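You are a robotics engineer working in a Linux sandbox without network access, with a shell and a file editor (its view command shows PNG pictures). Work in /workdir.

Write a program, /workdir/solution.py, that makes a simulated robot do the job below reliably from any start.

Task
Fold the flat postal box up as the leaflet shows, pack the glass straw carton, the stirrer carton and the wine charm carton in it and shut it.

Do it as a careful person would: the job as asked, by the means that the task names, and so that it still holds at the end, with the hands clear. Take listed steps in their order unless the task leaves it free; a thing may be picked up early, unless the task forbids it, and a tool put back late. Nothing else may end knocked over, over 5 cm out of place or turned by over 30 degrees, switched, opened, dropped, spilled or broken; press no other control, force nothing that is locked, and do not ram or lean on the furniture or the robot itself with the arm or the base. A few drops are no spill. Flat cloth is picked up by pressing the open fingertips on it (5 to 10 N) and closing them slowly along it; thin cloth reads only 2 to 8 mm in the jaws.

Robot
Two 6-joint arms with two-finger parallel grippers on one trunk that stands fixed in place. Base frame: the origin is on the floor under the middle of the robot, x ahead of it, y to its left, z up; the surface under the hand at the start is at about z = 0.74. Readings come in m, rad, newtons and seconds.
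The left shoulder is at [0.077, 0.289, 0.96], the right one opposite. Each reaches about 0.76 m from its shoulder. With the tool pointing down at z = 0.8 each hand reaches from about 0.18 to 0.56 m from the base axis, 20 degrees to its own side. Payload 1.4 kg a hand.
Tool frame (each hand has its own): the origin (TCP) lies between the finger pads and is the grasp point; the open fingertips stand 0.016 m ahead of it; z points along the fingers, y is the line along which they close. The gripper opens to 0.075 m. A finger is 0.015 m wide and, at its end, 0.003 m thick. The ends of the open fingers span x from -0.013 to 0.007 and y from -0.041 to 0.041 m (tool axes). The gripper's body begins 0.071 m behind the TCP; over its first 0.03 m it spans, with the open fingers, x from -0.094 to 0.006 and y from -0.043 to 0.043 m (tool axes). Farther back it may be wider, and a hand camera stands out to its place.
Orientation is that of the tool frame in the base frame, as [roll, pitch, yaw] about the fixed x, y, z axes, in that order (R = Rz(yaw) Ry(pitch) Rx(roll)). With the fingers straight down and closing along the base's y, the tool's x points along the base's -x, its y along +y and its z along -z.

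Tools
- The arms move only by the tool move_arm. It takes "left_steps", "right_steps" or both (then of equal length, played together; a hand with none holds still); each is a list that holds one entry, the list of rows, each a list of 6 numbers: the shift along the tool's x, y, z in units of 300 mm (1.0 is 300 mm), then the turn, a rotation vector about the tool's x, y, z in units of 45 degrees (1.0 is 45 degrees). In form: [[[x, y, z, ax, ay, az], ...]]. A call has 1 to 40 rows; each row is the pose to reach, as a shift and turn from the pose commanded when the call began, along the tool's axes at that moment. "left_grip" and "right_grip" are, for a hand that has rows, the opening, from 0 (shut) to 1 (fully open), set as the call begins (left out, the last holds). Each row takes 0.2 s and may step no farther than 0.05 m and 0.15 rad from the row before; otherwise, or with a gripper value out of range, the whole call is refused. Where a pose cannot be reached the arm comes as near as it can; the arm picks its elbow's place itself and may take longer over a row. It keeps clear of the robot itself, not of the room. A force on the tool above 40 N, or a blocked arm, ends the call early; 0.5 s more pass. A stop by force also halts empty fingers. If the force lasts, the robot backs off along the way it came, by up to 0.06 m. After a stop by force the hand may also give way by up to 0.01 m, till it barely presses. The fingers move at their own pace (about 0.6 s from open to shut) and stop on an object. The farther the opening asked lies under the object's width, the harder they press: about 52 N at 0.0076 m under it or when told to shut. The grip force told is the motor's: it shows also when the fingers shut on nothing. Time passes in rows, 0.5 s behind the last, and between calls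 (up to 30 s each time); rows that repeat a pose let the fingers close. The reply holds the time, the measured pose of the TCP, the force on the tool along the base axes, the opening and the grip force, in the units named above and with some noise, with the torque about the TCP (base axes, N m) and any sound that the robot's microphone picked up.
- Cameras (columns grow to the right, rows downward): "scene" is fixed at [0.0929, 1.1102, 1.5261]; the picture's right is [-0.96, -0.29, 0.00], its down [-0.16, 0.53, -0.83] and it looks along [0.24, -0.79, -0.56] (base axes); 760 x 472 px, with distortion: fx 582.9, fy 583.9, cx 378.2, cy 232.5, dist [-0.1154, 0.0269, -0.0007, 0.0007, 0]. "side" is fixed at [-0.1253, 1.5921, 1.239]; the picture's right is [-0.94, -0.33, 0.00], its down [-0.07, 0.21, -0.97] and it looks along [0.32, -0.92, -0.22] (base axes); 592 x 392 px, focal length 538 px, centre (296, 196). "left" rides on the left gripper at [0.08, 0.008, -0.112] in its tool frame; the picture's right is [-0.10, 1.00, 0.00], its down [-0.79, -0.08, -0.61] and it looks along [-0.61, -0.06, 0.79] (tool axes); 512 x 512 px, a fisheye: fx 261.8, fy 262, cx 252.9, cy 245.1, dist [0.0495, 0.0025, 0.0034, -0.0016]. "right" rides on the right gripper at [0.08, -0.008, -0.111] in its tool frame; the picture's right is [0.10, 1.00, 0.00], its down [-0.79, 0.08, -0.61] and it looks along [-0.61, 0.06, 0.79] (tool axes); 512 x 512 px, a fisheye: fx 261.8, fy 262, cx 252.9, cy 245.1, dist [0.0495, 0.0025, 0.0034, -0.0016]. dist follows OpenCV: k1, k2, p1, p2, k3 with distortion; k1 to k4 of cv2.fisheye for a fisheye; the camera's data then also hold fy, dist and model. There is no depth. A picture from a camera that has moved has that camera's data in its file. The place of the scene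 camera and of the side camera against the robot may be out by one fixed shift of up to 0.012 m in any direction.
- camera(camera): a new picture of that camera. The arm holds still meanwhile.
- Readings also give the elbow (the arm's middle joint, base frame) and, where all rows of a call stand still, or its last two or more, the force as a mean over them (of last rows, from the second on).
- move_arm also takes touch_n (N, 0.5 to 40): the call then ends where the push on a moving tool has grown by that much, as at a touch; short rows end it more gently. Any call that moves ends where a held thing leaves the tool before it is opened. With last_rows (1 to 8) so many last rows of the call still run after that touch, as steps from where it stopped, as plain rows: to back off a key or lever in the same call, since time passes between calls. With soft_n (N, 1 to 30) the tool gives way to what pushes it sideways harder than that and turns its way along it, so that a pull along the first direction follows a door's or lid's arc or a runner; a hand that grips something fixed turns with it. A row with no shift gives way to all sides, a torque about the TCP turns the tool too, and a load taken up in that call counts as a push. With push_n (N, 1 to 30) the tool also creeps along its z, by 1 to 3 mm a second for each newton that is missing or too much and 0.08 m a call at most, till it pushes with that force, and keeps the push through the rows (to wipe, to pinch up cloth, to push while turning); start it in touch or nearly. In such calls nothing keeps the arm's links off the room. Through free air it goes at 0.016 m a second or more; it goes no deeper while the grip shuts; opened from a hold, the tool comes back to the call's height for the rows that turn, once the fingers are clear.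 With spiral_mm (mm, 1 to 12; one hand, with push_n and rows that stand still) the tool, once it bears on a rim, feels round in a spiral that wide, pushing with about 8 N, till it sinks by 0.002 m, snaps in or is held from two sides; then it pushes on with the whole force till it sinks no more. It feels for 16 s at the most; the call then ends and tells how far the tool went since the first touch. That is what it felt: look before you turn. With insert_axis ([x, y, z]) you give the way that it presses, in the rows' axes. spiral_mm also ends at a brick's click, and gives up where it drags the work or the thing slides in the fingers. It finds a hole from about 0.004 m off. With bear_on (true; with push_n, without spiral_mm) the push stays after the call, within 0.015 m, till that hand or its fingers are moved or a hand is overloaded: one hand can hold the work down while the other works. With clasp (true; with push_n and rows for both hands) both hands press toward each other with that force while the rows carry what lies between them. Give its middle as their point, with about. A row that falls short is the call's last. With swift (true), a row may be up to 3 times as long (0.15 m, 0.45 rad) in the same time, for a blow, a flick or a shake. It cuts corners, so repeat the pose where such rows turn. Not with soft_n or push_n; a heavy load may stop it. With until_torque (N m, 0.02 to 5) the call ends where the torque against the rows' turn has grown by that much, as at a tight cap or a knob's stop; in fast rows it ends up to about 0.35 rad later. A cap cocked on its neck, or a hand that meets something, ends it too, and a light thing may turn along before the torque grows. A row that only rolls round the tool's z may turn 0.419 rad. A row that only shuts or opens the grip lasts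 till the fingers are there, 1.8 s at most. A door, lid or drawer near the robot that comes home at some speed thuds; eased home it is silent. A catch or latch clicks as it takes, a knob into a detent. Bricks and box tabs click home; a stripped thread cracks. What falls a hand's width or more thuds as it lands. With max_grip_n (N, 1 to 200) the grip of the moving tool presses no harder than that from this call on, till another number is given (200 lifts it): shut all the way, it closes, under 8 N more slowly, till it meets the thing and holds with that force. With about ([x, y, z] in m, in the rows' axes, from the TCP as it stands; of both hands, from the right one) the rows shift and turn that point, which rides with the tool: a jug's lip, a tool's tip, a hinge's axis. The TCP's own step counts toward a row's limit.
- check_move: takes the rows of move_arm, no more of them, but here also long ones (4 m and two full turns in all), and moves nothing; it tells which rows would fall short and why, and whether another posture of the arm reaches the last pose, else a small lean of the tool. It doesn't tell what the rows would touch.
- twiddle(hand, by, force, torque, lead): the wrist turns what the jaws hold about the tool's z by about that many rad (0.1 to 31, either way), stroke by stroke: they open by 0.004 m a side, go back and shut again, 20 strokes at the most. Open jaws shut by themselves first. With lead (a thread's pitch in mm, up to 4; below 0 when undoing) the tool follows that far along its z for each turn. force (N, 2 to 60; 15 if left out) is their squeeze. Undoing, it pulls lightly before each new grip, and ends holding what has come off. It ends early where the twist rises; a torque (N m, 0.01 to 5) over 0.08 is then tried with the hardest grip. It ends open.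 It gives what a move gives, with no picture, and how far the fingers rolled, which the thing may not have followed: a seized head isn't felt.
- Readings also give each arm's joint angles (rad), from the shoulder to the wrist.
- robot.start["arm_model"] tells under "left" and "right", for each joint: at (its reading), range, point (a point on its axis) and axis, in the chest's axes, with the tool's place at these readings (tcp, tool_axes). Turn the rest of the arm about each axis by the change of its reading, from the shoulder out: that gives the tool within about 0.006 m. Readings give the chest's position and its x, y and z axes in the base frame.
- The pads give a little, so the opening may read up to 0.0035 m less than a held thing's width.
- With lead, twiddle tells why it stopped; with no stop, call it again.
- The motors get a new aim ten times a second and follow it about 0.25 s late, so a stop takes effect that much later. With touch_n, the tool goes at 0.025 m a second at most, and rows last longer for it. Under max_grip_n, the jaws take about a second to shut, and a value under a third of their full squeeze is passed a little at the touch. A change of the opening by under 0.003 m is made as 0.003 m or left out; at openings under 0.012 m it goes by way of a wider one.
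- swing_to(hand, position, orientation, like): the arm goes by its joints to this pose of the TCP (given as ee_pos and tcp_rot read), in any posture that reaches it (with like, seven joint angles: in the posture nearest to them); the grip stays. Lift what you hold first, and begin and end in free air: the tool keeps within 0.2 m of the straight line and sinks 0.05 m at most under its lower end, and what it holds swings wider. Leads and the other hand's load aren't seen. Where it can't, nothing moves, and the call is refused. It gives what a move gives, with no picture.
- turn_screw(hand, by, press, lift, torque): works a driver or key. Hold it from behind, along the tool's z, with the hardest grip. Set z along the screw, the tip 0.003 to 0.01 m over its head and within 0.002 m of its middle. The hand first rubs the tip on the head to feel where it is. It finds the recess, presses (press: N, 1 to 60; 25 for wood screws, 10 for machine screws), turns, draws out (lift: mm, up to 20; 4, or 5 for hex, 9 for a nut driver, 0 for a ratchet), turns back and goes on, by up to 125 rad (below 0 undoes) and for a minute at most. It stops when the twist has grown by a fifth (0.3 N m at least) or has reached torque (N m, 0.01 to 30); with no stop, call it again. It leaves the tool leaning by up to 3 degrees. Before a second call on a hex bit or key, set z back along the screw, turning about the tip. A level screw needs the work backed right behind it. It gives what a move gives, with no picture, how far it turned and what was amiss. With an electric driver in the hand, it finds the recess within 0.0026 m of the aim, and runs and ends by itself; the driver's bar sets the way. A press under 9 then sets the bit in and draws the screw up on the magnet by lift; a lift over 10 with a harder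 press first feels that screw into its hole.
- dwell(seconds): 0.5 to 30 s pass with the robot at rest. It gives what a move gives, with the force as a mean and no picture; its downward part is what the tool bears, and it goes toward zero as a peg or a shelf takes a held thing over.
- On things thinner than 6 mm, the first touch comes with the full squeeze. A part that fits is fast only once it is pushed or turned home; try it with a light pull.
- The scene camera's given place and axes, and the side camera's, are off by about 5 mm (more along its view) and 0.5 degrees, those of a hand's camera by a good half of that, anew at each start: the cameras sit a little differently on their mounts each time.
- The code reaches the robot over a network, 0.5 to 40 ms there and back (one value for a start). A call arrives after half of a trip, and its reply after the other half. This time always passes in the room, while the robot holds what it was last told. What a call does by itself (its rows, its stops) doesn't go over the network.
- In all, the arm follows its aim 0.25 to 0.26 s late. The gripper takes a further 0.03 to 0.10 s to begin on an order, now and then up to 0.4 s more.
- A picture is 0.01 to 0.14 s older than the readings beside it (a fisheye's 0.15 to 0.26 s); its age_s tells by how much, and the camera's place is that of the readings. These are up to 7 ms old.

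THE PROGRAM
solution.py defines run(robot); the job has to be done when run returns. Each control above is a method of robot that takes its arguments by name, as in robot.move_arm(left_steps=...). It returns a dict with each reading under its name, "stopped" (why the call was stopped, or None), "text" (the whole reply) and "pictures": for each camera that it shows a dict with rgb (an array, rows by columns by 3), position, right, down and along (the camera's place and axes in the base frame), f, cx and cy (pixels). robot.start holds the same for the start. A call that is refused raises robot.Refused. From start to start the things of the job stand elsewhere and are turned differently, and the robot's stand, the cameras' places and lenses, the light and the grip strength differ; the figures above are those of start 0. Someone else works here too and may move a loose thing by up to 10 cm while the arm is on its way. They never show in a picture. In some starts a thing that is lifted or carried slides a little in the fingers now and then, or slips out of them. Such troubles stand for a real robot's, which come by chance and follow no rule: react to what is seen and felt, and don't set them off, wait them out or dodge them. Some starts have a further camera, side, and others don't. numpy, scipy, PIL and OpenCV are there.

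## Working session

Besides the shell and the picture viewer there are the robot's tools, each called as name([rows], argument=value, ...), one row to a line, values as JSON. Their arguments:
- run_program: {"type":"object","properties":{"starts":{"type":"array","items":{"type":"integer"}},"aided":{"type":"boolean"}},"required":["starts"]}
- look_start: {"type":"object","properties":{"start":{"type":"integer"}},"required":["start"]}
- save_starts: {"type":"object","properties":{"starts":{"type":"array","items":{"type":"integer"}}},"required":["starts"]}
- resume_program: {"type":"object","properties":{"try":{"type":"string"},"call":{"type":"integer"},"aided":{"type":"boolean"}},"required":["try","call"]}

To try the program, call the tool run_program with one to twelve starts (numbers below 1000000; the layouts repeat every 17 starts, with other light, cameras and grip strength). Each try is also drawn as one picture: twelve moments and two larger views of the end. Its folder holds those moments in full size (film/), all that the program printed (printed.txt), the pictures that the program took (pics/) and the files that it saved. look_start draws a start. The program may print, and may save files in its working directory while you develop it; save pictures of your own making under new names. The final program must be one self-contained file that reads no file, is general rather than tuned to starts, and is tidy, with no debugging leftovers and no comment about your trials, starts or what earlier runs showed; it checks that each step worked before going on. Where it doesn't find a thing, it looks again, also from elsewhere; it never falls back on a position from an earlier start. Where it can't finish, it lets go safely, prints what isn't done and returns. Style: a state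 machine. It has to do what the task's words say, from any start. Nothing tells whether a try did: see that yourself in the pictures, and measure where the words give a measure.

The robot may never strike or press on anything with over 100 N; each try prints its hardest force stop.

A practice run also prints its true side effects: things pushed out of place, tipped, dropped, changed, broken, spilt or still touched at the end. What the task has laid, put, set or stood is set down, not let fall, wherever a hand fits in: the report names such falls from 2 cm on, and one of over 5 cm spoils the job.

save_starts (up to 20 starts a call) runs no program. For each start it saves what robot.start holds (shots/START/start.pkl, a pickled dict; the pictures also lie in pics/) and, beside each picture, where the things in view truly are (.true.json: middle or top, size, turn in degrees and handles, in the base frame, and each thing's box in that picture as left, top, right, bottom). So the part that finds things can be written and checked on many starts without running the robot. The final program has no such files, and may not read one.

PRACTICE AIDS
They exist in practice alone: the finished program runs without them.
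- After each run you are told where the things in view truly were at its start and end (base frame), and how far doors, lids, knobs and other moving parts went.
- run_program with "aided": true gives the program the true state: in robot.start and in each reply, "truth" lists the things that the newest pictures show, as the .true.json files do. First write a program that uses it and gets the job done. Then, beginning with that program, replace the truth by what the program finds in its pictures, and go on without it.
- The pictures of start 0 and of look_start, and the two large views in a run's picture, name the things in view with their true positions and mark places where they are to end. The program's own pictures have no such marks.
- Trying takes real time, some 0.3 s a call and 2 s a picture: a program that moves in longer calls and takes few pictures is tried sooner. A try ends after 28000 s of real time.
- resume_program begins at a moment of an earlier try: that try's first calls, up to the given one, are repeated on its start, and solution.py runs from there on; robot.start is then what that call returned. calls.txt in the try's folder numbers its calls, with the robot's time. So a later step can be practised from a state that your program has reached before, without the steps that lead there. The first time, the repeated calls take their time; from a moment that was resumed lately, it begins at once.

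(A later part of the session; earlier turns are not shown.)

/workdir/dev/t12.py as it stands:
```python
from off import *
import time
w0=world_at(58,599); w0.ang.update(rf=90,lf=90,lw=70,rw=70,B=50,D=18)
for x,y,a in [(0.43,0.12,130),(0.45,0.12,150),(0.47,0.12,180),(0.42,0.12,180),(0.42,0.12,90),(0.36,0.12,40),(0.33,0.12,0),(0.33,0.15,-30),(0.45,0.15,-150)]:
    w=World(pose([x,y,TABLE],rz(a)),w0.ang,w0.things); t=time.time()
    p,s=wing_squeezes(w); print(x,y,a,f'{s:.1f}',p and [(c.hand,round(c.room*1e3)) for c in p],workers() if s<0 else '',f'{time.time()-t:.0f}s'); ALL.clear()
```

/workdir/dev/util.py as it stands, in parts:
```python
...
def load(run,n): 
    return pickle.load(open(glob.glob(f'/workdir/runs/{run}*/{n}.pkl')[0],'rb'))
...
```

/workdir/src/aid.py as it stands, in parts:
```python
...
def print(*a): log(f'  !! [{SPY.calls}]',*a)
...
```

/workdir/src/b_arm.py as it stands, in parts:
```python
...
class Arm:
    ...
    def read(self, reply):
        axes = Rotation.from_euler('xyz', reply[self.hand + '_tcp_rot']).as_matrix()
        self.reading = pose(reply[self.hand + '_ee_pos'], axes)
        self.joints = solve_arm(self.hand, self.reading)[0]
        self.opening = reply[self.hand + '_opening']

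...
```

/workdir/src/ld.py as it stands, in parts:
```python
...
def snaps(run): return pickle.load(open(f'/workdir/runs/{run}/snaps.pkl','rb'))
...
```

```bash
cd /workdir/src; cat e2_eyes.py d2_edges.py
```

```text
# ======================================================================== looking

CAMERAS = ('scene', 'left', 'right')
Viewpoints = namedtuple('Viewpoints', 'ways joints eyes')


class Eyes:
    """Takes the hand cameras to where they see what is in question, and hands their views to the scene."""

    def __init__(self, hands, scene):
        self.hands, self.scene, self.tracker = hands, scene, scene.tracker

    def views(self, *cameras):
        self.hands.wait(0.5)
        return [View(camera, self.hands.picture(camera), self.scene.arms) for camera in cameras]

    def overviews(self):
        """Views of the whole table by all cameras, from ever other places."""
        for aside, turn in ((0, 0), (0.1, 30), (-0.08, -30)):
            for hand, side in SIDE.items():
                self.hands.travel(hand, Way(PARK[hand].point + Y * aside * side, about(UP, turn * side) @ PARK[hand].axes))
            yield self.views(*CAMERAS)

    def viewpoints(self, hand, targets):
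        """Ways in which the hand points at one of the targets from free air."""
        leans = [lean(*angles) for angles in product(range(0, 360, 30), (8, 24, 40), range(0, 360, 45))]
        ways = [Way(target - axes[:, 2] * distance, axes) for target, axes, distance in product(targets, leans, (0.1, 0.17))]
        tools = np.array([way.tool for way in ways])
        joints, margins = solve_arm(hand, tools)
        numbers = np.flatnonzero(margins > 0.15)
        balls = arm_balls(hand, joints[numbers], WIDE)
        gaps = np.minimum(panel_gaps(balls, self.scene.panels).min(1), self.scene.room.gaps(balls))
        gaps = np.minimum((gaps - RADII).min(1), apart(balls, self.hands[OTHER[hand]].balls) - 0.02)
        numbers = numbers[gaps > 0.03]
        return Viewpoints([ways[number] for number in numbers], joints[numbers], apply(tools[numbers], LENS))

    def middle(self, name):
        return apply(self.scene.panels[NUMBER[name]], [*PANELS[name].outline.mean(0), 0])

    # ---- the first look round

    def survey(self):
        """Find the blank, learn the arms' faults from views all round it, and map what else is on the table."""
        views = self.find_box()
        self.scene.furnish(views)
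        for hand in SIDE:
            views += self.tour(hand)
        if not self.tracker.calibrate(views):
            raise Trouble('the views of the blank do not agree')
        for carton in self.scene.cartons:
            self.scene.find(carton, views)
        self.scene.furnish(views)

    def tour(self, hand):
        """Views of the blank in five postures that differ as much as they can."""
        ways, joints, _ = self.viewpoints(hand, [self.middle(name) for name in ('front', 'floor', 'lid')])
        chosen, views = [], []
        for _ in range(min(len(ways), 5)):
            postures = np.vstack([self.hands[hand].joints, joints[chosen]])
            chosen.append(cdist(joints, postures, w=[2, 2, 2, 1, 1, 0.4]).min(1).argmax())
        for number in sorted(chosen, key=lambda number: joints[number, -1]):
            self.hands.travel(hand, ways[number], WIDE)
            views += self.views(hand)
        self.hands.park(hand)
        return views

    # ---- the box

    def find_box(self):
        for views in self.overviews():
            if self.tracker.search(views):
                return views
        raise Trouble('the box is not to be seen')

    def look(self, hand):
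        """Look at the box from where the hand stands, and search for it if it is not where it was."""
        views = self.views(hand)
        if not (self.tracker.follow(views[0]) or self.tracker.search(views + self.views('scene', OTHER[hand]))):
            self.tracker.lost = True
            raise Trouble('the box is not where it was')
        return views[0]

    def confirm(self, hand):
        """Look from where the hand stands, to be sure that the box is still where the plan has it."""
        before = place_of(self.scene.box)
        view = self.look(hand)
        if effort(before, place_of(self.scene.box)) > 0.02:
            raise Trouble('the box has been moved')
        return view

    def in_sight(self, points, eyes, arm):
        """For each of the eyes, which of the points it would see past the box's panels and an arm."""
        distances, rays = norm(points - eyes[:, None]), unit(points - eyes[:, None])
        seen = cast(eyes[:, None, None], rays, self.scene.panels[None])[0] > distances - 0.004
        balls = arm.balls[0, BULK] - eyes[:, None]
        nearest = np.clip(rays @ balls.swapaxes(1, 2), 0, distances[..., None])
        return seen & (dot(balls, balls)[:, None] - nearest ** 2 > (RADII[BULK] + 0.012) ** 2).all(-1)

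    def telling(self, name, eyes, arm):
        """How well each of the eyes would see a panel turn: from 0 to 1."""
        panels, chosen = self.scene.panels, np.isin(PIECES.panel, [NUMBER[part] for part in with_children(name)])
        chosen = np.flatnonzero(chosen)[::1 + chosen.sum() // 40]
        own, (crease, _, _, axis) = panels[PIECES.panel[chosen]], hinge(name, self.scene.angles)
        points, ends = (apply(own, (PIECES.middle + PIECES.half * k)[chosen, None])[:, 0] for k in (0, 1))
        motions = cross(self.scene.box[:3, :3] @ axis, points - apply(self.scene.box, crease))
        rays = points - eyes[:, None]
        levers = dot(unit(cross(rays, ends - points)), motions) / norm(rays)
        told = np.minimum(levers ** 2 / 0.04, 1) * self.in_sight(points, eyes, arm)
        return np.sqrt(np.minimum(told.sum(1) / 14, 1))

    def approach(self, target, worth):
        """Bring a hand to where its view is worth the most, without a long way and from a new side; returns it."""
        options = []
        for hand in SIDE:
            ways, joints, eyes = self.viewpoints(hand, [target])
            if ways:
                scores = 4 * worth(eyes, self.hands[OTHER[hand]]) - 0.3 * norm(joints - self.hands[hand].joints)
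                scores += 10 * cdist(eyes, [NOTHING] + [view.eye for view in self.tracker.views]).min(1).clip(0, 0.15)
                options.append((scores.max(), hand, ways[scores.argmax()]))
        if not options:
            raise Trouble('no hand gets a view of the box')
        _, hand, way = max(options, key=lambda option: option[0])
        self.hands.travel(hand, way, WIDE)
        return hand

    def inspect(self):
        """See where the box lies, and how the panels stand that are in doubt."""
        def worth(eyes, arm):
            return np.mean([self.telling(name, eyes, arm) for name in names], 0)

        for count in range(5):
            names = list(self.tracker.doubts) or ['floor']
            self.look(self.approach(np.mean([self.middle(name) for name in names], 0), worth))
            if count:
                self.tracker.resolve(0.9 if count < 3 else 0)
            if not self.tracker.doubts:
                break

    # ---- the cartons

    def look_into_box(self, cartons):
        """A view in which the places of these cartons in the box show well."""
        def worth(eyes, arm):
            return 2 * self.in_sight(points, eyes, arm).mean(1)

        points = np.vstack([carton.top(self.scene.box @ pose([*carton.slot, CARD])) for carton in cartons])[::5]
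        return self.look(self.approach(self.middle('floor'), worth))

    def find_carton(self, carton):
        seen = []
        for views in self.overviews():
            seen += views + [self.look_into_box(self.scene.cartons)]
            if self.scene.find(carton, seen[-4:]):
                return
        if not self.scene.find(carton, seen, 0.1):
            raise Trouble(f'the {carton.name} is not to be seen')

    def confirm_carton(self, hand, carton):
        """Look from over a carton, to be sure that it still lies where the plan has it."""
        before, size, views = carton.pose, carton.size, self.views(hand)
        if not self.scene.find(carton, views, 0.45) and not carton.shows_at(before, views[0], self.scene.panels):
            carton.pose = None
            raise Trouble(f'the {carton.name} is not where it was')
        if effort(place_of(before), place_of(carton.pose)) > 0.04 or size[1] != carton.size[1]:
            raise Trouble(f'the {carton.name} has been moved')

    def check_packed(self):
        """See that the packed cartons lie in their berths; those that do not have to be found anew."""
        unseen = [carton for carton in self.scene.cartons if carton.berth is not None]
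        self.tracker.expect({})
        for _ in range(3):
            view, box = self.look_into_box(unseen), self.scene.box
            unseen = [carton for carton in unseen if not carton.shows_at(box @ carton.berth, view, self.scene.panels)]
            if not unseen:
                break
        for carton in unseen:
            carton.pose = carton.berth = None


# ======================================================================== the box's edges in a picture

CUT, FOLD, SLOT = range(3)
Pieces = namedtuple('Pieces', 'panel parent sort middle half')


def _pieces():
    """Short straight pieces of the blank's cut edges, creases and slots; each runs clockwise round its panel."""
    def on_crease(name, ends):
        return np.abs((ends - PANELS[name].crease) @ cross(UP, PANELS[name].axis)).max() < 0.0002

    lines = [('floor', SLOT, np.array([[-0.0699, 0.057 * side - 0.013, 0], [-0.0699, 0.057 * side + 0.013, 0]]))
             for side in (1, -1)]
    for name, panel in PANELS.items():
        corners = np.c_[panel.outline, np.zeros(len(panel.outline))]
        if cv2.contourArea(np.float32(panel.outline), True) > 0:
            corners = corners[::-1]
        for ends in np.stack([corners, np.roll(corners, -1, 0)], 1):
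            if not any(on_crease(child, ends) for child in HINGES if PANELS[child].parent == name):
                lines.append((name, FOLD if panel.parent and on_crease(name, ends) else CUT, ends))
    rows = []
    for name, sort, (a, b) in lines:
        count = int(norm(b - a) / 0.015 + 0.6)
        rows += [(NUMBER[name], NUMBER[PANELS[name].parent or name], sort,
                  a + (b - a) * (k + 0.5) / count + UP * CARD / 2, (b - a) / count / 2) for k in range(count)]
    return Pieces(*map(np.array, zip(*rows)))


def _blank():
    """For each millimetre of the flat blank, the number of its panel."""
    numbers = np.full((700, 700), -1, np.int16)
    for number, panel in enumerate(PANELS.values()):
        cv2.fillPoly(numbers, [np.int32((panel.outline[:, ::-1] * 1000 + 350) * 8)], number, shift=3)
    return numbers


PIECES, BLANK = _pieces(), _blank()


def cast(eye, rays, poses):
    """How far rays (states, n, 3) go till they meet a panel (states, panels, 4, 4), and which one that is."""
    axes = poses[..., :3, :3]
    eyes, rays = (eye - poses[..., None, :3, 3]) @ axes, rays[:, None] @ axes
    reach = (CARD / 2 - eyes[..., 2]) / (rays[..., 2] + 1e-12)
    cells = np.clip((eyes[..., :2] + rays[..., :2] * reach[..., None]) * 1000 + 350.5, 0, len(BLANK) - 1).astype(int)
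    reach[(BLANK[cells[..., 0], cells[..., 1]] != np.arange(len(PANELS))[:, None]) | (reach < 0)] = np.inf
    return reach.min(1), reach.argmin(1)


DAYLIGHT = np.array([0.77, 0.19, 1])
RIM_BAND, SLIT, CREASE, CONTRAST, PLAIN = range(5)

# For each look of an edge, how much the cues speak for it (as log odds). The columns: the change of shade as it is
# expected, and either way; the changes of redness and of depth of colour; darkness; ripple; and a constant.
EVIDENCE = np.array([[0.0, 0.0, 1.13, 0.0, 0.8, 1.09, -1.84],
                     [0.0, 0.0, 0.0, 0.0, 1.6, 0.0, -1.01],
                     [0.0, 0.0, 0.0, 0.0, 1.2, 0.0, -0.87],
                     [1.67, 0.0, 0.0, 0.29, 0.0, 0.0, -2.09],
                     [0.0, 1.63, 0.79, 0.0, 0.0, -0.64, -1.45]])


def shade_of(normals):
    return np.log(0.37 + 0.63 * np.maximum(normals @ DAYLIGHT, 0))


def tolerant(odds, sigma=0):
    """Log odds that allow for a piece being hidden by something unforeseen, or lying some pixels aside."""
    ratios = np.exp(np.minimum(odds, 3.5))
    return np.log(0.15 + 0.85 * (ndimage.gaussian_filter1d(ratios, sigma) if sigma else ratios))


class Edges:
    """The pieces that a view would show of the box in some states (states, panels, 4, 4), and how they would look."""

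    def __init__(self, view, poses, chosen=slice(None)):
        panel, parent, sort, middle, half = (column[chosen] for column in PIECES)
        own = poses[:, panel]
        middle, half = apply(own, middle[:, None])[..., 0, :], (own[..., :3, :3] @ half[..., None])[..., 0]
        normal, other = own[..., :3, 2], poses[:, parent][..., :3, 2]
        outward, back, distance = unit(cross(normal, half)), unit(view.eye - middle), norm(view.eye - middle)
        across = unit(cross(back, half))
        across *= np.sign(dot(across, outward))[..., None]

        def beside(offset):
            """The normal of the face that is seen there, its distance from the piece's panel, and if it is wood."""
            rays = unit(middle + across * offset - view.eye)
            reach, met = cast(view.eye, rays, poses)
            normals, wood = np.take_along_axis(poses[..., :3, 2], met[..., None], 1), reach > 9
            normals = np.where(wood[..., None], UP, normals * -np.sign(dot(normals, rays))[..., None])
            return normals, np.abs(dot(view.eye + rays * np.minimum(reach, 9)[..., None] - middle, normal)), wood

        (near, near_gap, near_wood), (far, far_gap, far_wood) = beside(-0.0028), beside(0.0028)
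        flush = (dot(near, far) > 0.985) & (np.maximum(near_gap, far_gap) < 0.002)
        contrast, wood = shade_of(far) - shade_of(near), far_wood * 1 - near_wood
        band = (sort == CUT) & (dot(outward, back) > 0.1) & ~flush
        face_on = band & (dot(outward, back) > 0.5)
        look = np.select([face_on, np.abs(contrast) > 0.3, (sort == FOLD) & (wood == 0), flush, band],
                         [RIM_BAND, CONTRAST, CREASE, SLIT, RIM_BAND], PLAIN)
        width = np.select([look == CREASE, band, sort == SLOT], [0.005, CARD * dot(outward, back), 0.004], 0.0015)

        # The line that shows lies on one of the card's faces; a cut face is dark, and joins the darker side.
        hollow = np.where(np.minimum(dot(normal, back), dot(other, back)) > 0, 1, -1)
        corner = (normal + other) * (hollow / np.maximum(1 + dot(normal, other), 0.8))[..., None]
        face = np.sign(dot(normal, back)) * np.where(band, -np.sign(contrast) * (look == CONTRAST), 1)
        point = middle + np.where((sort == FOLD)[:, None], corner, normal * face[..., None]) * CARD / 2

        seen = (cast(view.eye, unit(point - view.eye), poses)[0] > norm(point - view.eye) - 0.002)
        seen &= flush | (sort != SLOT)
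        self.view, (self.state, number) = view, np.nonzero(seen)
        self.piece, self.point, self.look = np.arange(len(PIECES.panel))[chosen][number], point[seen], look[seen]
        self.contrast, self.wood = np.clip(contrast[seen] / 0.4, -1, 1), wood[seen]
        self.pixel = view.project(self.point)
        self.along = view.project(self.point + half[seen]) - self.pixel
        sideways = view.project(self.point + across[seen] * 0.001) - self.pixel
        self.normal = unit(self.along[:, ::-1] * [1, -1] + 1e-9)
        self.normal *= np.sign(dot(self.normal, sideways))[:, None]
        self.weight = np.minimum(norm(self.along) / 4.5, 1) * (sample(view.slopes, self.pixel)[:, -1] > 0.99)
        self.sigma = (width * view.focus[0] / distance)[seen] * 0.45

    def cues(self, offsets):
        """The cues (pieces, offsets, cues) with the pieces shifted sideways by some pixels, and where they hold."""
        pixels = self.pixel[:, None] + self.normal[:, None] * offsets[:, None]
        values = sample(self.view.slopes, pixels + np.multiply.outer([-0.8, -0.4, 0, 0.4, 0.8], self.along[:, None]))
        x, y = np.float32(self.normal.T[..., None])
        ripple = np.abs(values[..., 0] * y - values[..., 1] * x).mean(0)
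        values = values.mean(0)
        shade, red, depth = (values[..., k] * x + values[..., k + 1] * y for k in (0, 2, 4))
        shares = [np.interp(self.sigma, SCALES, row)[:, None] for row in np.eye(3)]
        dark = sum(share * (values[..., k] * x * x + 2 * values[..., k + 1] * x * y + values[..., k + 2] * y * y)
                   for k, share in zip((6, 9, 12), shares))
        contrast, wood = self.contrast[:, None], self.wood[:, None] * (1 - np.abs(self.contrast[:, None]))
        dark /= np.where(self.look == CREASE, 0.008, 0.03)[:, None]
        cues = [np.arcsinh(shade / 0.03) * contrast, np.arcsinh(np.abs(shade) / 0.015), np.arcsinh(red / 0.006) * wood,
                np.arcsinh(depth / 0.025) * -contrast, np.arcsinh(dark), np.arcsinh(ripple / 0.015), 1 + 0 * shade]
        return np.stack(cues, -1), values[..., 15] > 0.99

    def odds(self, offsets):
        """The log odds (pieces, offsets) that a piece lies so many pixels aside; 0 where the picture does not tell."""
        cues, valid = self.cues(offsets)
        return (cues @ EVIDENCE[self.look][..., None])[..., 0] * valid

    def score(self):
        """The log odds that each piece lies where it is expected, give or take a pixel."""
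        return tolerant(self.odds(np.array([-1, 0, 1])).max(1) - 0.3) * self.weight

    def levers(self):
        """How many pixels each piece moves sideways for a twist (shift, turn about the base's origin)."""
        slopes = dot(self.view.project(self.point + np.eye(3)[:, None] * 1e-4) - self.pixel, self.normal).T / 1e-4
        return np.hstack([slopes, cross(self.point, slopes)])
```

```bash
cd /workdir; cat src/t12.py; cat src/aid.py; cat src/lg.py src/ld.py; cat src/x.py; ls runs | tail -12
```

```text
exec(open('/workdir/src/ld.py').read())
def body_gap(p):
    return norm(np.maximum(np.abs(p-[0,0,0.862])-[0.165,0.515,0.048],0))
seen=set()
for d in sorted(glob.glob('/workdir/runs/10[0-9]_*')+glob.glob('/workdir/runs/095_*')):
    run=os.path.basename(d)
    if not os.path.exists(d+'/rec.pkl'): continue
    R=pickle.load(open(d+'/rec.pkl','rb'))
    for k in R:
        for key,v in k['r'].items():
            if 'reach' in key and 'body' in str(v):
                h=key.split()[0]; rd=pose(k['r'][h+'_ee_pos'],Rotation.from_euler('xyz',k['r'][h+'_tcp_rot']).as_matrix())
                j=solve_arm(h,rd)[0]; tag=(run,h,k['call']//25)
                if tag in seen: continue
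                seen.add(tag); B=arm_balls(h,j,k['r'][h+'_opening']); g=body_gap(B)-RADII; i=g.argmin()
                L=links_at(h,j); s=norm(B[:-9]-SHOULDER[h])-RADII[:-9]
                print(run,k['call'],h[0],np.round(j,2),'slab %.3f ball %d at'%(g[i],i-len(GRIPPER)),np.round(B[i],2),'shoulder %.3f %d'%(s.min(),s.argmin()-len(GRIPPER)),'wrist',np.round(L.wrist,2),str(v)[-26:])
# ---- development only
import pickle,time,glob,traceback
np.set_printoptions(precision=3,suppress=True,linewidth=200)
LOG=open('log.txt','w'); EVENTS=[]; SNAPS={}
def log(*a): __builtins__['print'](*a,file=LOG,flush=True) if isinstance(__builtins__,dict) else __builtins__.print(*a,file=LOG,flush=True)
def print(*a): log(f'  !! [{SPY.calls}]',*a)
def short(angles,names=None): return ' '.join(f'{n}={a:.0f}' for n,a in angles.items() if (n in names if names is not None else abs(a)>0.6))
class Spy:
    def __init__(s,robot): s.robot,s.start,s.Refused=robot,robot.start,robot.Refused; s.calls=0; s.seen={}; s.rec=[]; s.note(robot.start,'start',{})
    def note(s,r,name,a):
        s.last=r; s.now={t['name']:t for t in r.get('truth') or []}; s.seen.update(s.now)
        if name not in ('start','camera'):
            A=JOB.scene.arms; s.rec.append(dict(call=s.calls,name=name,time=r['time'],angles=true_angles(s.now),place=true_place(s.now) if 'flat postal box' in s.now else None,box=JOB.scene.box,
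              ways={h:vars(A[h].way) for h in SIDE},points={h:A[h].point for h in SIDE},r={k:v for k,v in r.items() if k not in('pictures','truth','text')},cartons={n:t for n,t in s.now.items() if 'carton' in n}))
        for k in r:
            if k=='heard' or 'reach' in k or 'leant' in k or k=='stopped' and r[k]: log(f'   [{s.calls}] {k[:22]}: {str(r[k])[:110]}')
    def __getattr__(s,name):
        def call(**a):
            s.calls+=1; r=getattr(s.robot,name)(**a); s.note(r,name,a); return r
        return call
def plain(o):
    if isinstance(o,Room): return ('@','Room',dict(heights=o.heights,edge=o.edge))
    if isinstance(o,Tracker): return ('@','Tracker',dict(belief=tuple(o.belief),doubts=dict(o.doubts),usual=dict(o.usual_quality)))
    if isinstance(o,(Arm,Way,Scene,Carton)): return ('@',type(o).__name__,plain(vars(o)))
    if isinstance(o,View): return ('@','View',o.id)
    if isinstance(o,Load): return None
    if type(o) is dict: return {k:plain(v) for k,v in o.items()}
    if type(o) is list: return [plain(v) for v in o]
    return o
def revive(o):
    if type(o) is tuple and len(o)==3 and isinstance(o[0],str) and o[0]=='@':
        if o[1]=='Room': return Room(**o[2])
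        if o[1]=='Tracker': return o[2]
        x=object.__new__(globals()[o[1]]); vars(x).update(revive(o[2])); return x
    if type(o) is dict: return {k:revive(v) for k,v in o.items()}
    if type(o) is list: return [revive(v) for v in o]
    return o
def spy_on(cls,name,before=None,after=None):
    f=getattr(cls,name)
    def g(self,*a,**k):
        if before: before(self,*a,**k)
        r=f(self,*a,**k)
        if after: after(self,r,*a,**k)
        return r
    g.__name__=name; setattr(cls,name,g)
def viewed(view,r,camera,picture,arms):
    p=dict(picture); p['rgb']=cv2.imencode('.png',np.ascontiguousarray(p['rgb'][...,::-1]))[1]; view.id=sum(e[0]=='see' for e in EVENTS)
    EVENTS.append(('see',camera,p,dict(call=SPY.calls,truth=dict(SPY.now),seen=dict(SPY.seen),arms={h:{k:v for k,v in vars(a).items() if k!='way'} for h,a in arms.items()},carried=bool(JOB.scene.carried))))
spy_on(View,'__init__',after=viewed)
DEPTH=[0]
def recorded(cls,name):
    f=getattr(cls,name)
    def g(self,*a):
        if not DEPTH[0]: EVENTS.append(('call',name,plain([JOB.scene.cartons.index(x) if isinstance(x,Carton) else x for x in a])))
        DEPTH[0]+=1
        try: return f(self,*a)
        finally: DEPTH[0]-=1
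    setattr(cls,name,g)
for _n in 'put assume expect follow search calibrate resolve'.split(): recorded(Tracker,_n)
for _n in 'find furnish see_grip'.split(): recorded(Scene,_n)
def place_error():
    if 'flat postal box' not in SPY.seen: return ''
    d=place_of(JOB.scene.box)-true_place(SPY.seen); return 'err %.0f %.0f %.1f'%(d[0]*1e3,d[1]*1e3,wrap(d[2]))
QS=[]
spy_on(Tracker,'accept',lambda t,m:QS.append(m.view.name[0]+'%.1f'%quality(m)))
def qs(): s=' '.join(QS); QS.clear(); return s
spy_on(Tracker,'follow',after=lambda t,r,v:r or log(f'   [{SPY.calls}] view {v.id} {v.name} does not fit'))
spy_on(Tracker,'search',after=lambda t,r,v:log(f'   [{SPY.calls}] search',r,qs(),place_error()))
spy_on(Tracker,'calibrate',after=lambda t,r,v:log(f'   [{SPY.calls}] calibrate',r,len(v),qs(),place_error()))
def found(scene,r,c,views,*a):
    T=SPY.seen.get(c.name)
    if not r or len(views)==1: log(f'   [{SPY.calls}] {c.name[:7]}',r,'' if not r or not T or 'yaw' not in T else 'err %s %.0f tilt %.0f'%(np.round((apply(c.pose,UP*c.size[2]/2)-T['centre'])*1e3),(azimuth(c.pose[:3,0])-T['yaw']+90)%180-90,T['tilt']))
spy_on(Scene,'find',after=found)
spy_on(Carton,'shows_at',after=lambda c,r,*a:r or log(f'   [{SPY.calls}] {c.name[:7]} does not show'))
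GRIP=[0]
spy_on(Scene,'see_grip',lambda s,v:GRIP.__setitem__(0,s.carried.grip),lambda s,r,v:log('   grip slid',np.round((s.carried.grip.point-GRIP[0].point)*1e3,1),np.round(np.degrees(rotation_vector(s.carried.grip.axes@GRIP[0].axes.T)),1)))
def planned(job,plan,make):
    R=job.scene.box[:3,:3]; z=lambda st:next(iter(st.path(job.scene).values()))[0].way.axes[:,2]@R
    HEAD.append(f'plan {plan.score:.1f} {plan.worker.hand[0]} z{np.round(z(plan.worker),1)} at {np.round(place_of(job.scene.box),2)}')
def peak(first,names):
    return ' '.join(f"^{max([k['angles'][n] for k in SPY.rec if k['call']>first and n in k['angles']],default=-1):.0f}" for n in names)
MARK=[0]; HEAD=[]
def counted(job,what,most): MARK[0]=SPY.calls; log(f'[{SPY.calls}] t={job.hands.time:.0f} cpu={time.process_time():.0f} {what}')
def released(job,r,expected):
    T=true_angles(SPY.seen); A=job.angles
    log('  ',' '.join(HEAD),'->',peak(MARK[0],expected),'|',' '.join(f'{n} {A[n]:.0f}/{T.get(n,np.nan):.0f}' for n in A if n in expected or abs(A[n]-T.get(n,A[n]))>7),'|',qs(),place_error()); HEAD.clear()
spy_on(Job,'prepare',after=planned); spy_on(Job,'count',counted); spy_on(Job,'review',after=released)
spy_on(Hands,'push_round',after=lambda h,r,*a,**k:r or log('  slipped',SPY.calls))
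class Enough(BaseException): pass
def snap(name):
    def before(job):
        if SPY.calls not in SNAPS: SNAPS[SPY.calls]=dict(state=name,scene=plain(job.scene),tries=dict(job.tries),seen=dict(SPY.seen),heard=job.hands.heard)
        if name==globals().get('UNTIL'): raise Enough
    return before
for _n in UNDONE: spy_on(Job,_n,snap(_n))
def run(robot):
    global SPY,JOB
    SPY=Spy(robot); JOB=job=Job(SPY)
    try:
        if 'RESUME' in globals():
            def when(r): return abs([k['time'] for k in pickle.load(open(f'/workdir/runs/{r[0]}/rec.pkl','rb')) if k['call']<=r[1]][-1]-robot.start['time'])
            R=min(RESUME,key=when) if isinstance(RESUME,list) else RESUME; log('resume',R)
            k=pickle.load(open(f'/workdir/runs/{R[0]}/snaps.pkl','rb'))[R[1]]; SPY.calls=R[1]; SPY.seen={**k['seen'],**SPY.seen}; job.hands.heard=k['heard']
            old=vars(revive(k['scene'])); job.scene.arms.update(old.pop('arms')); t=old.pop('tracker'); vars(job.scene).update(old)
            for c in job.scene.cartons: c.berth=getattr(c,'berth',None)
            job.tracker.belief=Belief(*t['belief']); job.tracker.usual_quality.update(t['usual']); job.survey=getattr(job,k['state']); job.stage=job.survey; job.survey=lambda:job.stage
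            EVENTS.append(('resume',k['scene']))
        experiment(job) if 'experiment' in globals() else job.run()
    except Enough: log('enough')
    except Exception: log(traceback.format_exc()[-900:])
    finally:
        log(f'end [{SPY.calls}] t={job.hands.time:.0f} cpu={time.process_time():.0f}',short(true_angles(SPY.seen)))
        for n,o in dict(events=EVENTS,snaps=SNAPS,rec=SPY.rec).items(): pickle.dump(o,open(n+'.pkl','wb'))
# compact log view: lg.py run [from-call] ; one line per step
import sys,re
run=sys.argv[1]; first=int(sys.argv[2]) if len(sys.argv)>2 else 0; last=int(sys.argv[3]) if len(sys.argv)>3 else 1e9
out=[];call=0
for l in open(f'/workdir/runs/{run}/log.txt'):
    l=l.rstrip(); m=re.search(r'^\s*(?:!! )?\[(\d+)\]',l)
    if m: call=int(m[1])
    if not first<=call<=last or 'held thing left' in l and 'row' in l and call<0: continue
    l=re.sub(r' t=\d+ cpu=\d+','',l) if not l.startswith('end') else l
    l=re.sub(r'z\[.*?\] ','',l); l=re.sub(r'\s+',' ',l).replace('stopped: stopped in ','').replace('; the commanded pose is now the measured one','')
    l=re.sub(r'\| ([lrs]\d\.\d ?)+',lambda m:'q'+min(re.findall(r'\d\.\d',m[0]))+' ',l)
    if l.startswith(' ') and out and '!!' not in l: out[-1]+=l
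    else: out.append(l.strip())
print('\n'.join(o[:330] for o in out))
# offline: load the whole dev solution and revive a snapshot
import pickle,sys,time,os,glob
os.chdir('/tmp')
for _f in 'a_geometry b_arm c_box d1_camera d2_edges d3_tracker d_room d4_scene e_motion f_planner g_steps e2_eyes h_job truth'.split(): exec(open(f'/workdir/src/{_f}.py').read())
np.set_printoptions(precision=3,suppress=True,linewidth=200)
_t=open('/workdir/src/aid.py').read(); exec(_t[_t.index('def revive'):_t.index('def spy_on')])
class Dummy:
    def __init__(s,run): s.start=pickle.load(open('/workdir/shots/0/start.pkl','rb'))
def snaps(run): return pickle.load(open(f'/workdir/runs/{run}/snaps.pkl','rb'))
def job_at(run,call):
    job=Job(Dummy(run)); k=snaps(run)[call]
    old=vars(revive(k['scene'])); job.scene.arms.update(old.pop('arms')); t=old.pop('tracker'); vars(job.scene).update(old)
    job.tracker.belief=Belief(*t['belief']); job.tracker.usual_quality.update(t['usual']); job.snap=k
    return job
def room_picture(scene,T=None,k=5):
    h=scene.room.heights; im=cv2.applyColorMap(np.uint8(np.clip(h/0.2,0,1)**0.5*255),cv2.COLORMAP_VIRIDIS)
    im=cv2.resize(im[::-1,::-1],None,fx=k,fy=k,interpolation=cv2.INTER_NEAREST)
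    px=lambda p:tuple(np.int32([(170-(p[1]+0.8)/CELL)*k,(110-(p[0]+0.1)/CELL)*k]))
    for p,M in zip(PANELS.values(),scene.panels):
        Q=apply(M,np.c_[p.outline,np.zeros(len(p.outline))]); cv2.polylines(im,[np.array([px(q) for q in Q])],True,(255,255,255))
    cv2.line(im,px([np.polyval(scene.room.edge,-0.7),-0.7]),px([np.polyval(scene.room.edge,0.8),0.8]),(0,0,255))
    for n,t in (T or {}).items():
        if 'size' in t and 'yaw' in t and 'postal' not in n:
            c=np.array([[-1,-1,0],[1,-1,0],[1,1,0],[-1,1,0]])*np.array(t['size'])/2@about(UP,t['yaw']).T+t['centre']
            cv2.polylines(im,[np.array([px(q) for q in c])],True,(0,128,255))
    return im
def grid(T,cols,name='a'):
    T=list(T)
    while len(T)%cols: T.append(T[0]*0)
    cv2.imwrite(f'/workdir/v/{name}.png',np.vstack([np.hstack(T[i:i+cols]) for i in range(0,len(T),cols)]))
101_start5
101_start8
101_start9
102_start8
103_start8
104_start8
105_start8
106_start8
107_start12
107_start3
107_start4
107_start6
```

```bash
cd /workdir; cat src/v26.py src/tr.py; python3 src/lg.py 107_start6 | cut -c1-220 | tail -75
```

```text
exec(open('/workdir/src/ld.py').read())
def views_of(run,calls):
    E=pickle.load(open(f'/workdir/runs/{run}/events.pkl','rb')); out=[]
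    for e in E:
        if e[0]=='see' and e[3]['call'] in calls:
            arms={}
            for h,d in e[3]['arms'].items(): a=object.__new__(Arm); vars(a).update(d); arms[h]=a
            p=dict(e[2]); p['rgb']=cv2.imdecode(p['rgb'],1)[...,::-1]
            v=View(e[1],p,arms); v.info=e[3]; out.append(v)
    return out
if __name__=='__main__':
    job=job_at('107_start12',889); c=job.scene.cartons[2]; T=[]
    for v in views_of('107_start12',[894,836,872]):
        im=np.uint8(v.rgb-4)[...,::-1].copy()
        for p in c.patches(v): cv2.drawContours(im,cv2.findContours(np.uint8(p),0,1)[0],-1,(0,255,0))
        for q in v.project(c.top(c.pose)): cv2.circle(im,tuple(np.int32(q)),1,(255,255,0))
        print([(round(s.merit,2),place_of(s.pose)) for s in c.sightings(v,job.scene.panels)],place_of(c.pose),c.size)
        hue,st=v.colours(0.5); px=v.project(c.top(c.pose)); print('hue',np.percentile(sample(np.float32(hue),px),[10,30,50,70,90]),'str',np.percentile(sample(np.float32(st),px),[10,30,50,70,90]),'shade',np.percentile(sample(v.shade,px),[10,50,90]))
        T.append(im)
    grid(T,3)
# tr.py run from to [angles,..] : per-call trace in the true box frame
import sys,pickle,numpy as np
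exec(open('/workdir/src/a_geometry.py').read()); exec(open('/workdir/src/b_arm.py').read())
np.set_printoptions(precision=1,suppress=True,linewidth=200)
R=pickle.load(open(f'/workdir/runs/{sys.argv[1]}/rec.pkl','rb')); a,b=int(sys.argv[2]),int(sys.argv[3])
names=(sys.argv[4] if len(sys.argv)>4 else 'front,top,inner').split(','); hands=sys.argv[5:] or ['left','right']
place=None; last={}
for k,n in zip(R,R[1:]):
    if k['place'] is not None: place=k['place']
    if not a<=k['call']<=b: continue
    B=inverse(k['box']); s=f"{k['call']} {k['name'][:2]} "+' '.join(f"{k['angles'].get(x,np.nan):.0f}" for x in names)
    d=apply(B,on_table(place)[:3,3])*1e3; s+=f" box({d[0]:.1f},{d[1]:.1f},{wrap(place[2]-place_of(k['box'])[2]):.1f})"
    for h in hands:
        w=k['ways'][h]; p=apply(B,w['point'])*1e3
        if h in last and np.allclose(last[h],np.r_[w['point'],w['force'],k['r'][h+'_opening']],atol=2e-4): continue
        last[h]=np.r_[w['point'],w['force'],k['r'][h+'_opening']]
        rd=pose(k['r'][h+'_ee_pos'],Rotation.from_euler('xyz',k['r'][h+'_tcp_rot']).as_matrix())
        e=B[:3,:3]@(n['points'][h]-w['point'])*1e3 if np.allclose(n['ways'][h]['at'],w['at']) else np.full(3,np.nan)
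        s+=f" | {h[0]} {p} e{e} F{B[:3,:3]@w['force']} o{k['r'][h+'_opening']*1e3:.1f}"
    print(s.replace('  ',' ').replace('  ',' '),k['r'].get('heard',''))
[8] search True l0.7 s0.6 r0.3 err -3 -0 0.6 [41] calibrate True 13 l1.1 l1.0 l1.0 l0.9 l0.9 r0.9 r0.8 r0.7 l0.7 r0.7 r0.6 s0.6 r0.3 err -3 1 -0.0
[41] lifting side_r plan 2.0 l at [ 0.41 0.25 46.69] -> ^14 | side_r 2/2 q0.8 err -1 0 -0.4
[61] lifting side_r plan 2.0 l at [ 0.41 0.26 46.44] -> ^26 | side_r 8/9 q0.7 err -2 1 -0.4
[83] lifting side_r plan 2.0 l at [ 0.41 0.26 46.44] -> ^33 | side_r 14/13 q0.6 err -2 1 -0.2
[105] lifting side_r plan 2.0 l at [ 0.4 0.27 46.33] -> ^36 | side_r 16/15 q0.6 err -1 0 -0.5
[127] lifting side_r plan 2.0 l at [ 0.4 0.28 45.82] -> ^37 | side_r 16/16 q0.6 err -1 -0 -0.4
[149] folding side_r [180] row 3 (right hand): the arm was blocked (hand on something outside); the commanded pose is now the
!! [180] In state fold_sides: stopped in row 3 (right hand): the arm was blocked (hand on something outside).
[191] folding side_r plan 1.7 r at [ 0.39 0.28 45.28] plan 1.7 r at [ 0.37 0.31 40.19] -> ^158 ^-8 ^-8 | side_r 92/91 ear_rf -36/-34 ear_rb -37/-36 q0.4 err -3 1 -0.4
[230] lifting side_l plan 2.0 l at [ 0.37 0.31 40.1 ] -> ^17 | side_l 4/2 q0.9 err -3 0 -0.1
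[252] lifting side_l plan 2.0 l at [ 0.37 0.31 39.77] -> ^26 | side_l 9/9 q0.8 err -2 -0 -0.4
[274] lifting side_l plan 2.0 l at [ 0.37 0.31 39.8 ] -> ^31 | side_l 12/12 q0.8 err -2 0 -0.2
[296] lifting side_l [308] row 1 (left hand): the force on the tool passed its limit at 40 N (the readings are from after the
!! [308] In state fold_sides: stopped in row 1 (left hand): the force on the tool passed its limit at 40 N (the readings are from after the stop).
[318] lifting side_l plan 2.0 l at [ 0.37 0.31 40.01] plan 2.0 l at [ 0.37 0.31 40.11] -> ^39 | side_l 14/14 q0.8 err -3 0 -0.3
[342] lifting side_l [348] row 2 (left hand): the force on the tool passed its limit at 40 N (the readings are from after the
!! [348] In state fold_sides: stopped in row 2 (left hand): the force on the tool passed its limit at 40 N (the readings are from after the stop).
[358] folding side_l plan 2.0 l at [ 0.38 0.3 40.17] plan 1.4 l at [ 0.38 0.3 40.33] -> ^150 ^0 ^0 | side_l 88/89 ear_lf -17/-16 ear_lb -17/-16 q0.8 err -1 -0 0.0
[411] bending ear_lf
[411] sliding the box -> ^89 | side_l 88/88 q1.0 err -2 -1 -0.1 plan 1.4 l at [ 0.38 0.2 81.68] -> ^161 | ear_lf 94/96 q0.9 err -2 0 0.1
[453] bending ear_rf
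[453] sliding the box -> ^89 | side_l 87/88 q0.6 err -3 0 -0.1 plan 0.9 l at [ 0.43 0.22 58.31] -> ^94 | ear_rf 54/55 q0.7 err -1 -1 -0.1
[493] bending ear_rf
[493] sliding the box -> ^88 | side_l 86/87 q0.7 err -2 0 -0.1 plan 1.2 l at [ 0.41 0.19 81.62] -> ^161 | ear_rf 94/96 q0.8 err -2 -0 -0.1
[534] bending ear_lb plan 1.8 l at [ 0.41 0.19 81.34] -> ^160 | ear_lb 95/95 q0.9 err -2 -1 -0.2
[558] bending ear_rb plan 0.8 l at [ 0.41 0.19 81.3 ] -> ^115 | ear_rb 68/67 q0.8 err -1 0 -0.5
[581] bending ear_rb plan 1.6 l at [ 0.41 0.2 80.56] -> ^161 | ear_rb 96/96 q0.7 err -2 1 0.1
[604] bending front plan 2.0 l at [ 0.41 0.2 80.73] -> ^37 | front 18/18 q1.2 err -3 1 0.0
[622] rolling the front wall [662] row 3 (right hand): the held thing left the tool [666] row 1 (right hand): the held thing left the tool [686] heard: click, click plan 1.2 r at [ 0.41 0.2 80.96] -> ^91 | front 88/90 q0
[696] seating the front wall [710] view 100 left does not fit [713] search True l1.4 l0.6 s0.7 r0.4 l0.3 err -1 0 -0.1 plan 2.0 l at [ 0.41 0.2 80.64] -> ^90 | front 90/90 | err -1 0 -0.1
[713] lifting wing_l [724] row 1 (left hand): the force on the tool passed its limit at 40 N (the readings are from after the
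!! [724] In state fold_wings: stopped in row 1 (left hand): the force on the tool passed its limit at 40 N (the readings are from after the stop).
[734] lifting wing_l plan 2.0 l at [ 0.41 0.2 80.65] plan 2.0 l at [ 0.41 0.2 80.38] -> ^30 | wing_l 11/12 q0.7 err -1 -0 0.0
[758] lifting wing_l plan 2.0 l at [ 0.41 0.2 80.65] -> ^38 | wing_l 13/15 q0.8 err -1 -1 -0.1
[779] lifting wing_l plan 2.0 l at [ 0.41 0.2 80.48] -> ^44 | wing_l 20/21 q0.8 err -1 -1 0.0
[801] folding wing_l
[801] sliding the box -> ^92 | side_r 90/92 q0.8 err -2 -2 -0.7 plan 1.9 r at [ 0.54 0.13 158.97] -> ^165 | wing_l 97/98 q0.9 err -2 -1 -0.3
[854] lifting wing_r plan 2.0 l at [ 0.54 0.13 159.3 ] -> ^22 | wing_r 7/7 q0.9 err -2 -3 -1.0
[876] lifting wing_r plan 2.0 l at [ 0.54 0.13 159.39] -> ^41 | wing_r 18/19 q0.9 err -2 -3 -0.8
[899] folding wing_r plan 1.8 l at [ 0.54 0.13 159.38] -> ^168 | wing_r 100/100 q0.8 err -0 -2 -0.6
[936] raising the back wall
[936] sliding the box -> ^90 | side_l 90/90 q0.8 err -1 -1 -0.6 plan 0.9 l at [ 0.41 0.17 81.83] -> ^77 ^6 | back 33/32 lid -2/-1 q0.8 err -1 -2 0.2
[988] bending flap plan 1.0 l at [ 0.41 0.17 81.77] -> ^135 | flap 85/80 q0.5 err 0 0 -0.2
[1011] packing the glass straw carton [1015] glass s True err [-4. -4. 0.] -1 tilt 0 grip slid [-3.4 0. 0. ] [0. 0. 0.]
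[1029] packing the stirrer carton
[1029] sliding the box plan 1.2 r at [ 0.41 0.17 81.32] -> ^90 | side_l 88/89 q0.8 err -1 -0 -0.5 [1051] stirrer True err [-2. -1. 0.] -0 tilt 0 grip slid [0. 0. 0.] [0. 0. 0.]
[1065] packing the wine charm carton [1070] wine ch True err [-1. -2. 0.] 0 tilt 0 grip slid [0. 0. 0.] [0. 0. 0.]
[1086] shutting the lid plan 1.7 r at [ 0.35 0.12 70. ] plan 1.5 l at [ 0.35 0.12 70.4 ] plan 1.6 l at [ 0.36 0.12 70.31] -> ^91 ^95 ^108 | inner 99/89 back 92/88 lid 89/94 flap 74/85 q0.7 err 1 1 -0.2
end [1135] t=2036 cpu=88 side_l=90 back=88 front=90 ear_lb=91 ear_lf=90 top=90 inner=89 side_r=91 lid=94 ear_rb=92 wing_l=97 ear_rf=90 wing_r=99 flap=85
```

```bash
cd /workdir; cat > src/t13.py <<'E'
exec(open('/workdir/src/ld.py').read())
for run in ['101_start5','101_start9','101_start11','107_start4','107_start6','107_start12']:
    R=pickle.load(open(f'/workdir/runs/{run}/rec.pkl','rb')); S=snaps(run)
    first=min(c for c,k in S.items() if k['state']=='fold_wings')
    for n in 'side_l side_r ear_lf ear_rf ear_lb ear_rb front top inner'.split():
        a=[k['angles'][n] for k in R if k['call']>=first and n in k['angles']]
        print(n,np.round(np.percentile(a,[2,50,98])).astype(int),end=' ')
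    print()
E
python3 src/t13.py; python3 src/t12.py | cut -c1-200 | head -20
```

```text
side_l [89 90 91] side_r [91 91 91] ear_lf [90 90 90] ear_rf [90 90 90] ear_lb [95 95 95] ear_rb [95 95 95] front [90 90 90] top [87 87 87] inner [92 92 92] 
side_l [89 90 90] side_r [91 91 92] ear_lf [90 90 90] ear_rf [90 90 90] ear_lb [95 95 95] ear_rb [95 95 96] front [90 90 90] top [86 86 86] inner [93 93 93] 
side_l [89 90 90] side_r [91 91 91] ear_lf [90 90 90] ear_rf [90 90 90] ear_lb [94 95 95] ear_rb [95 95 95] front [90 90 90] top [86 87 87] inner [93 93 93] 
side_l [89 90 90] side_r [91 91 92] ear_lf [90 90 90] ear_rf [90 90 90] ear_lb [94 94 95] ear_rb [95 95 95] front [90 90 90] top [87 87 87] inner [92 92 92] 
side_l [89 90 90] side_r [91 91 92] ear_lf [90 90 90] ear_rf [90 90 90] ear_lb [94 94 94] ear_rb [94 94 94] front [90 90 90] top [85 85 90] inner [89 94 94] 
side_l [90 91 91] side_r [91 91 91] ear_lf [90 90 90] ear_rf [90 90 90] ear_lb [95 95 95] ear_rb [95 95 96] front [90 90 90] top [86 86 86] inner [93 93 93] 
095_start5 137 l [ 0.6   0.28  2.57  0.26  1.62 -0.63] slab 0.015 ball -15 at [0.19 0.2  0.81] shoulder 0.143 -1 wrist [0.24 0.18 1.  ]  by 0.004 m and 0.017 rad)
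101_start9 471 r [0.91 0.7  1.87 0.22 1.53 1.49] slab 0.015 ball -1 at [0.2  0.1  0.87] shoulder 0.334 2 wrist [ 0.29 -0.01  0.99]  by 0.009 m and 0.035 rad)
107_start12 378 r [ 0.64  0.53  2.47 -0.46  1.4   1.31] slab 0.014 ball -1 at [ 0.2  -0.03  0.85] shoulder 0.207 2 wrist [ 0.26 -0.15  0.95]  by 0.017 m and 0.052 rad)
107_start3 513 r [ 1.05  0.43  2.35 -0.33  1.24 -1.13] slab -0.008 ball -12 at [0.18 0.04 0.88] shoulder 0.235 2 wrist [ 0.19 -0.06  0.99] rt by 0.007 m and 0.0 rad)
107_start4 448 r [ 0.53  0.52  2.5  -0.42  1.28  1.13] slab 0.014 ball -1 at [ 0.2  -0.07  0.85] shoulder 0.201 2 wrist [ 0.27 -0.18  0.95]  by 0.011 m and 0.035 rad)
107_start4 629 l [-0.11  0.21  2.67  0.24  1.54 -1.64] slab 0.029 ball -15 at [0.21 0.36 0.81] shoulder 0.159 2 wrist [0.25 0.32 1.  ]  by 0.006 m and 0.017 rad)
107_start4 650 l [-0.09 -0.23  2.47  0.77  1.58 -0.08] slab 0.040 ball -1 at [0.14 0.32 0.97] shoulder 0.056 -1 wrist [0.25 0.32 1.11]  by 0.006 m and 0.035 rad)
107_start4 687 l [-0.1  -0.23  2.47  0.77  1.58 -0.08] slab 0.039 ball -1 at [0.14 0.32 0.97] shoulder 0.055 -1 wrist [0.25 0.32 1.11]  by 0.009 m and 0.035 rad)
107_start4 702 l [ 0.36 -0.28  2.38  1.01  1.9   0.34] slab 0.043 ball -21 at [0.21 0.23 0.93] shoulder 0.063 -1 wrist [0.24 0.23 1.14]  by 0.006 m and 0.087 rad)
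107_start4 744 l [ 0.07 -0.14  2.43  0.9   1.79  0.32] slab 0.034 ball -22 at [0.21 0.35 0.91] shoulder 0.063 -1 wrist [0.27 0.29 1.11]  by 0.006 m and 0.122 rad)
107_start4 761 l [-0.07 -0.23  2.46  0.78  1.6  -0.04] slab 0.043 ball -1 at [0.14 0.31 0.98] shoulder 0.057 -1 wrist [0.25 0.31 1.12]  by 0.005 m and 0.017 rad)
```

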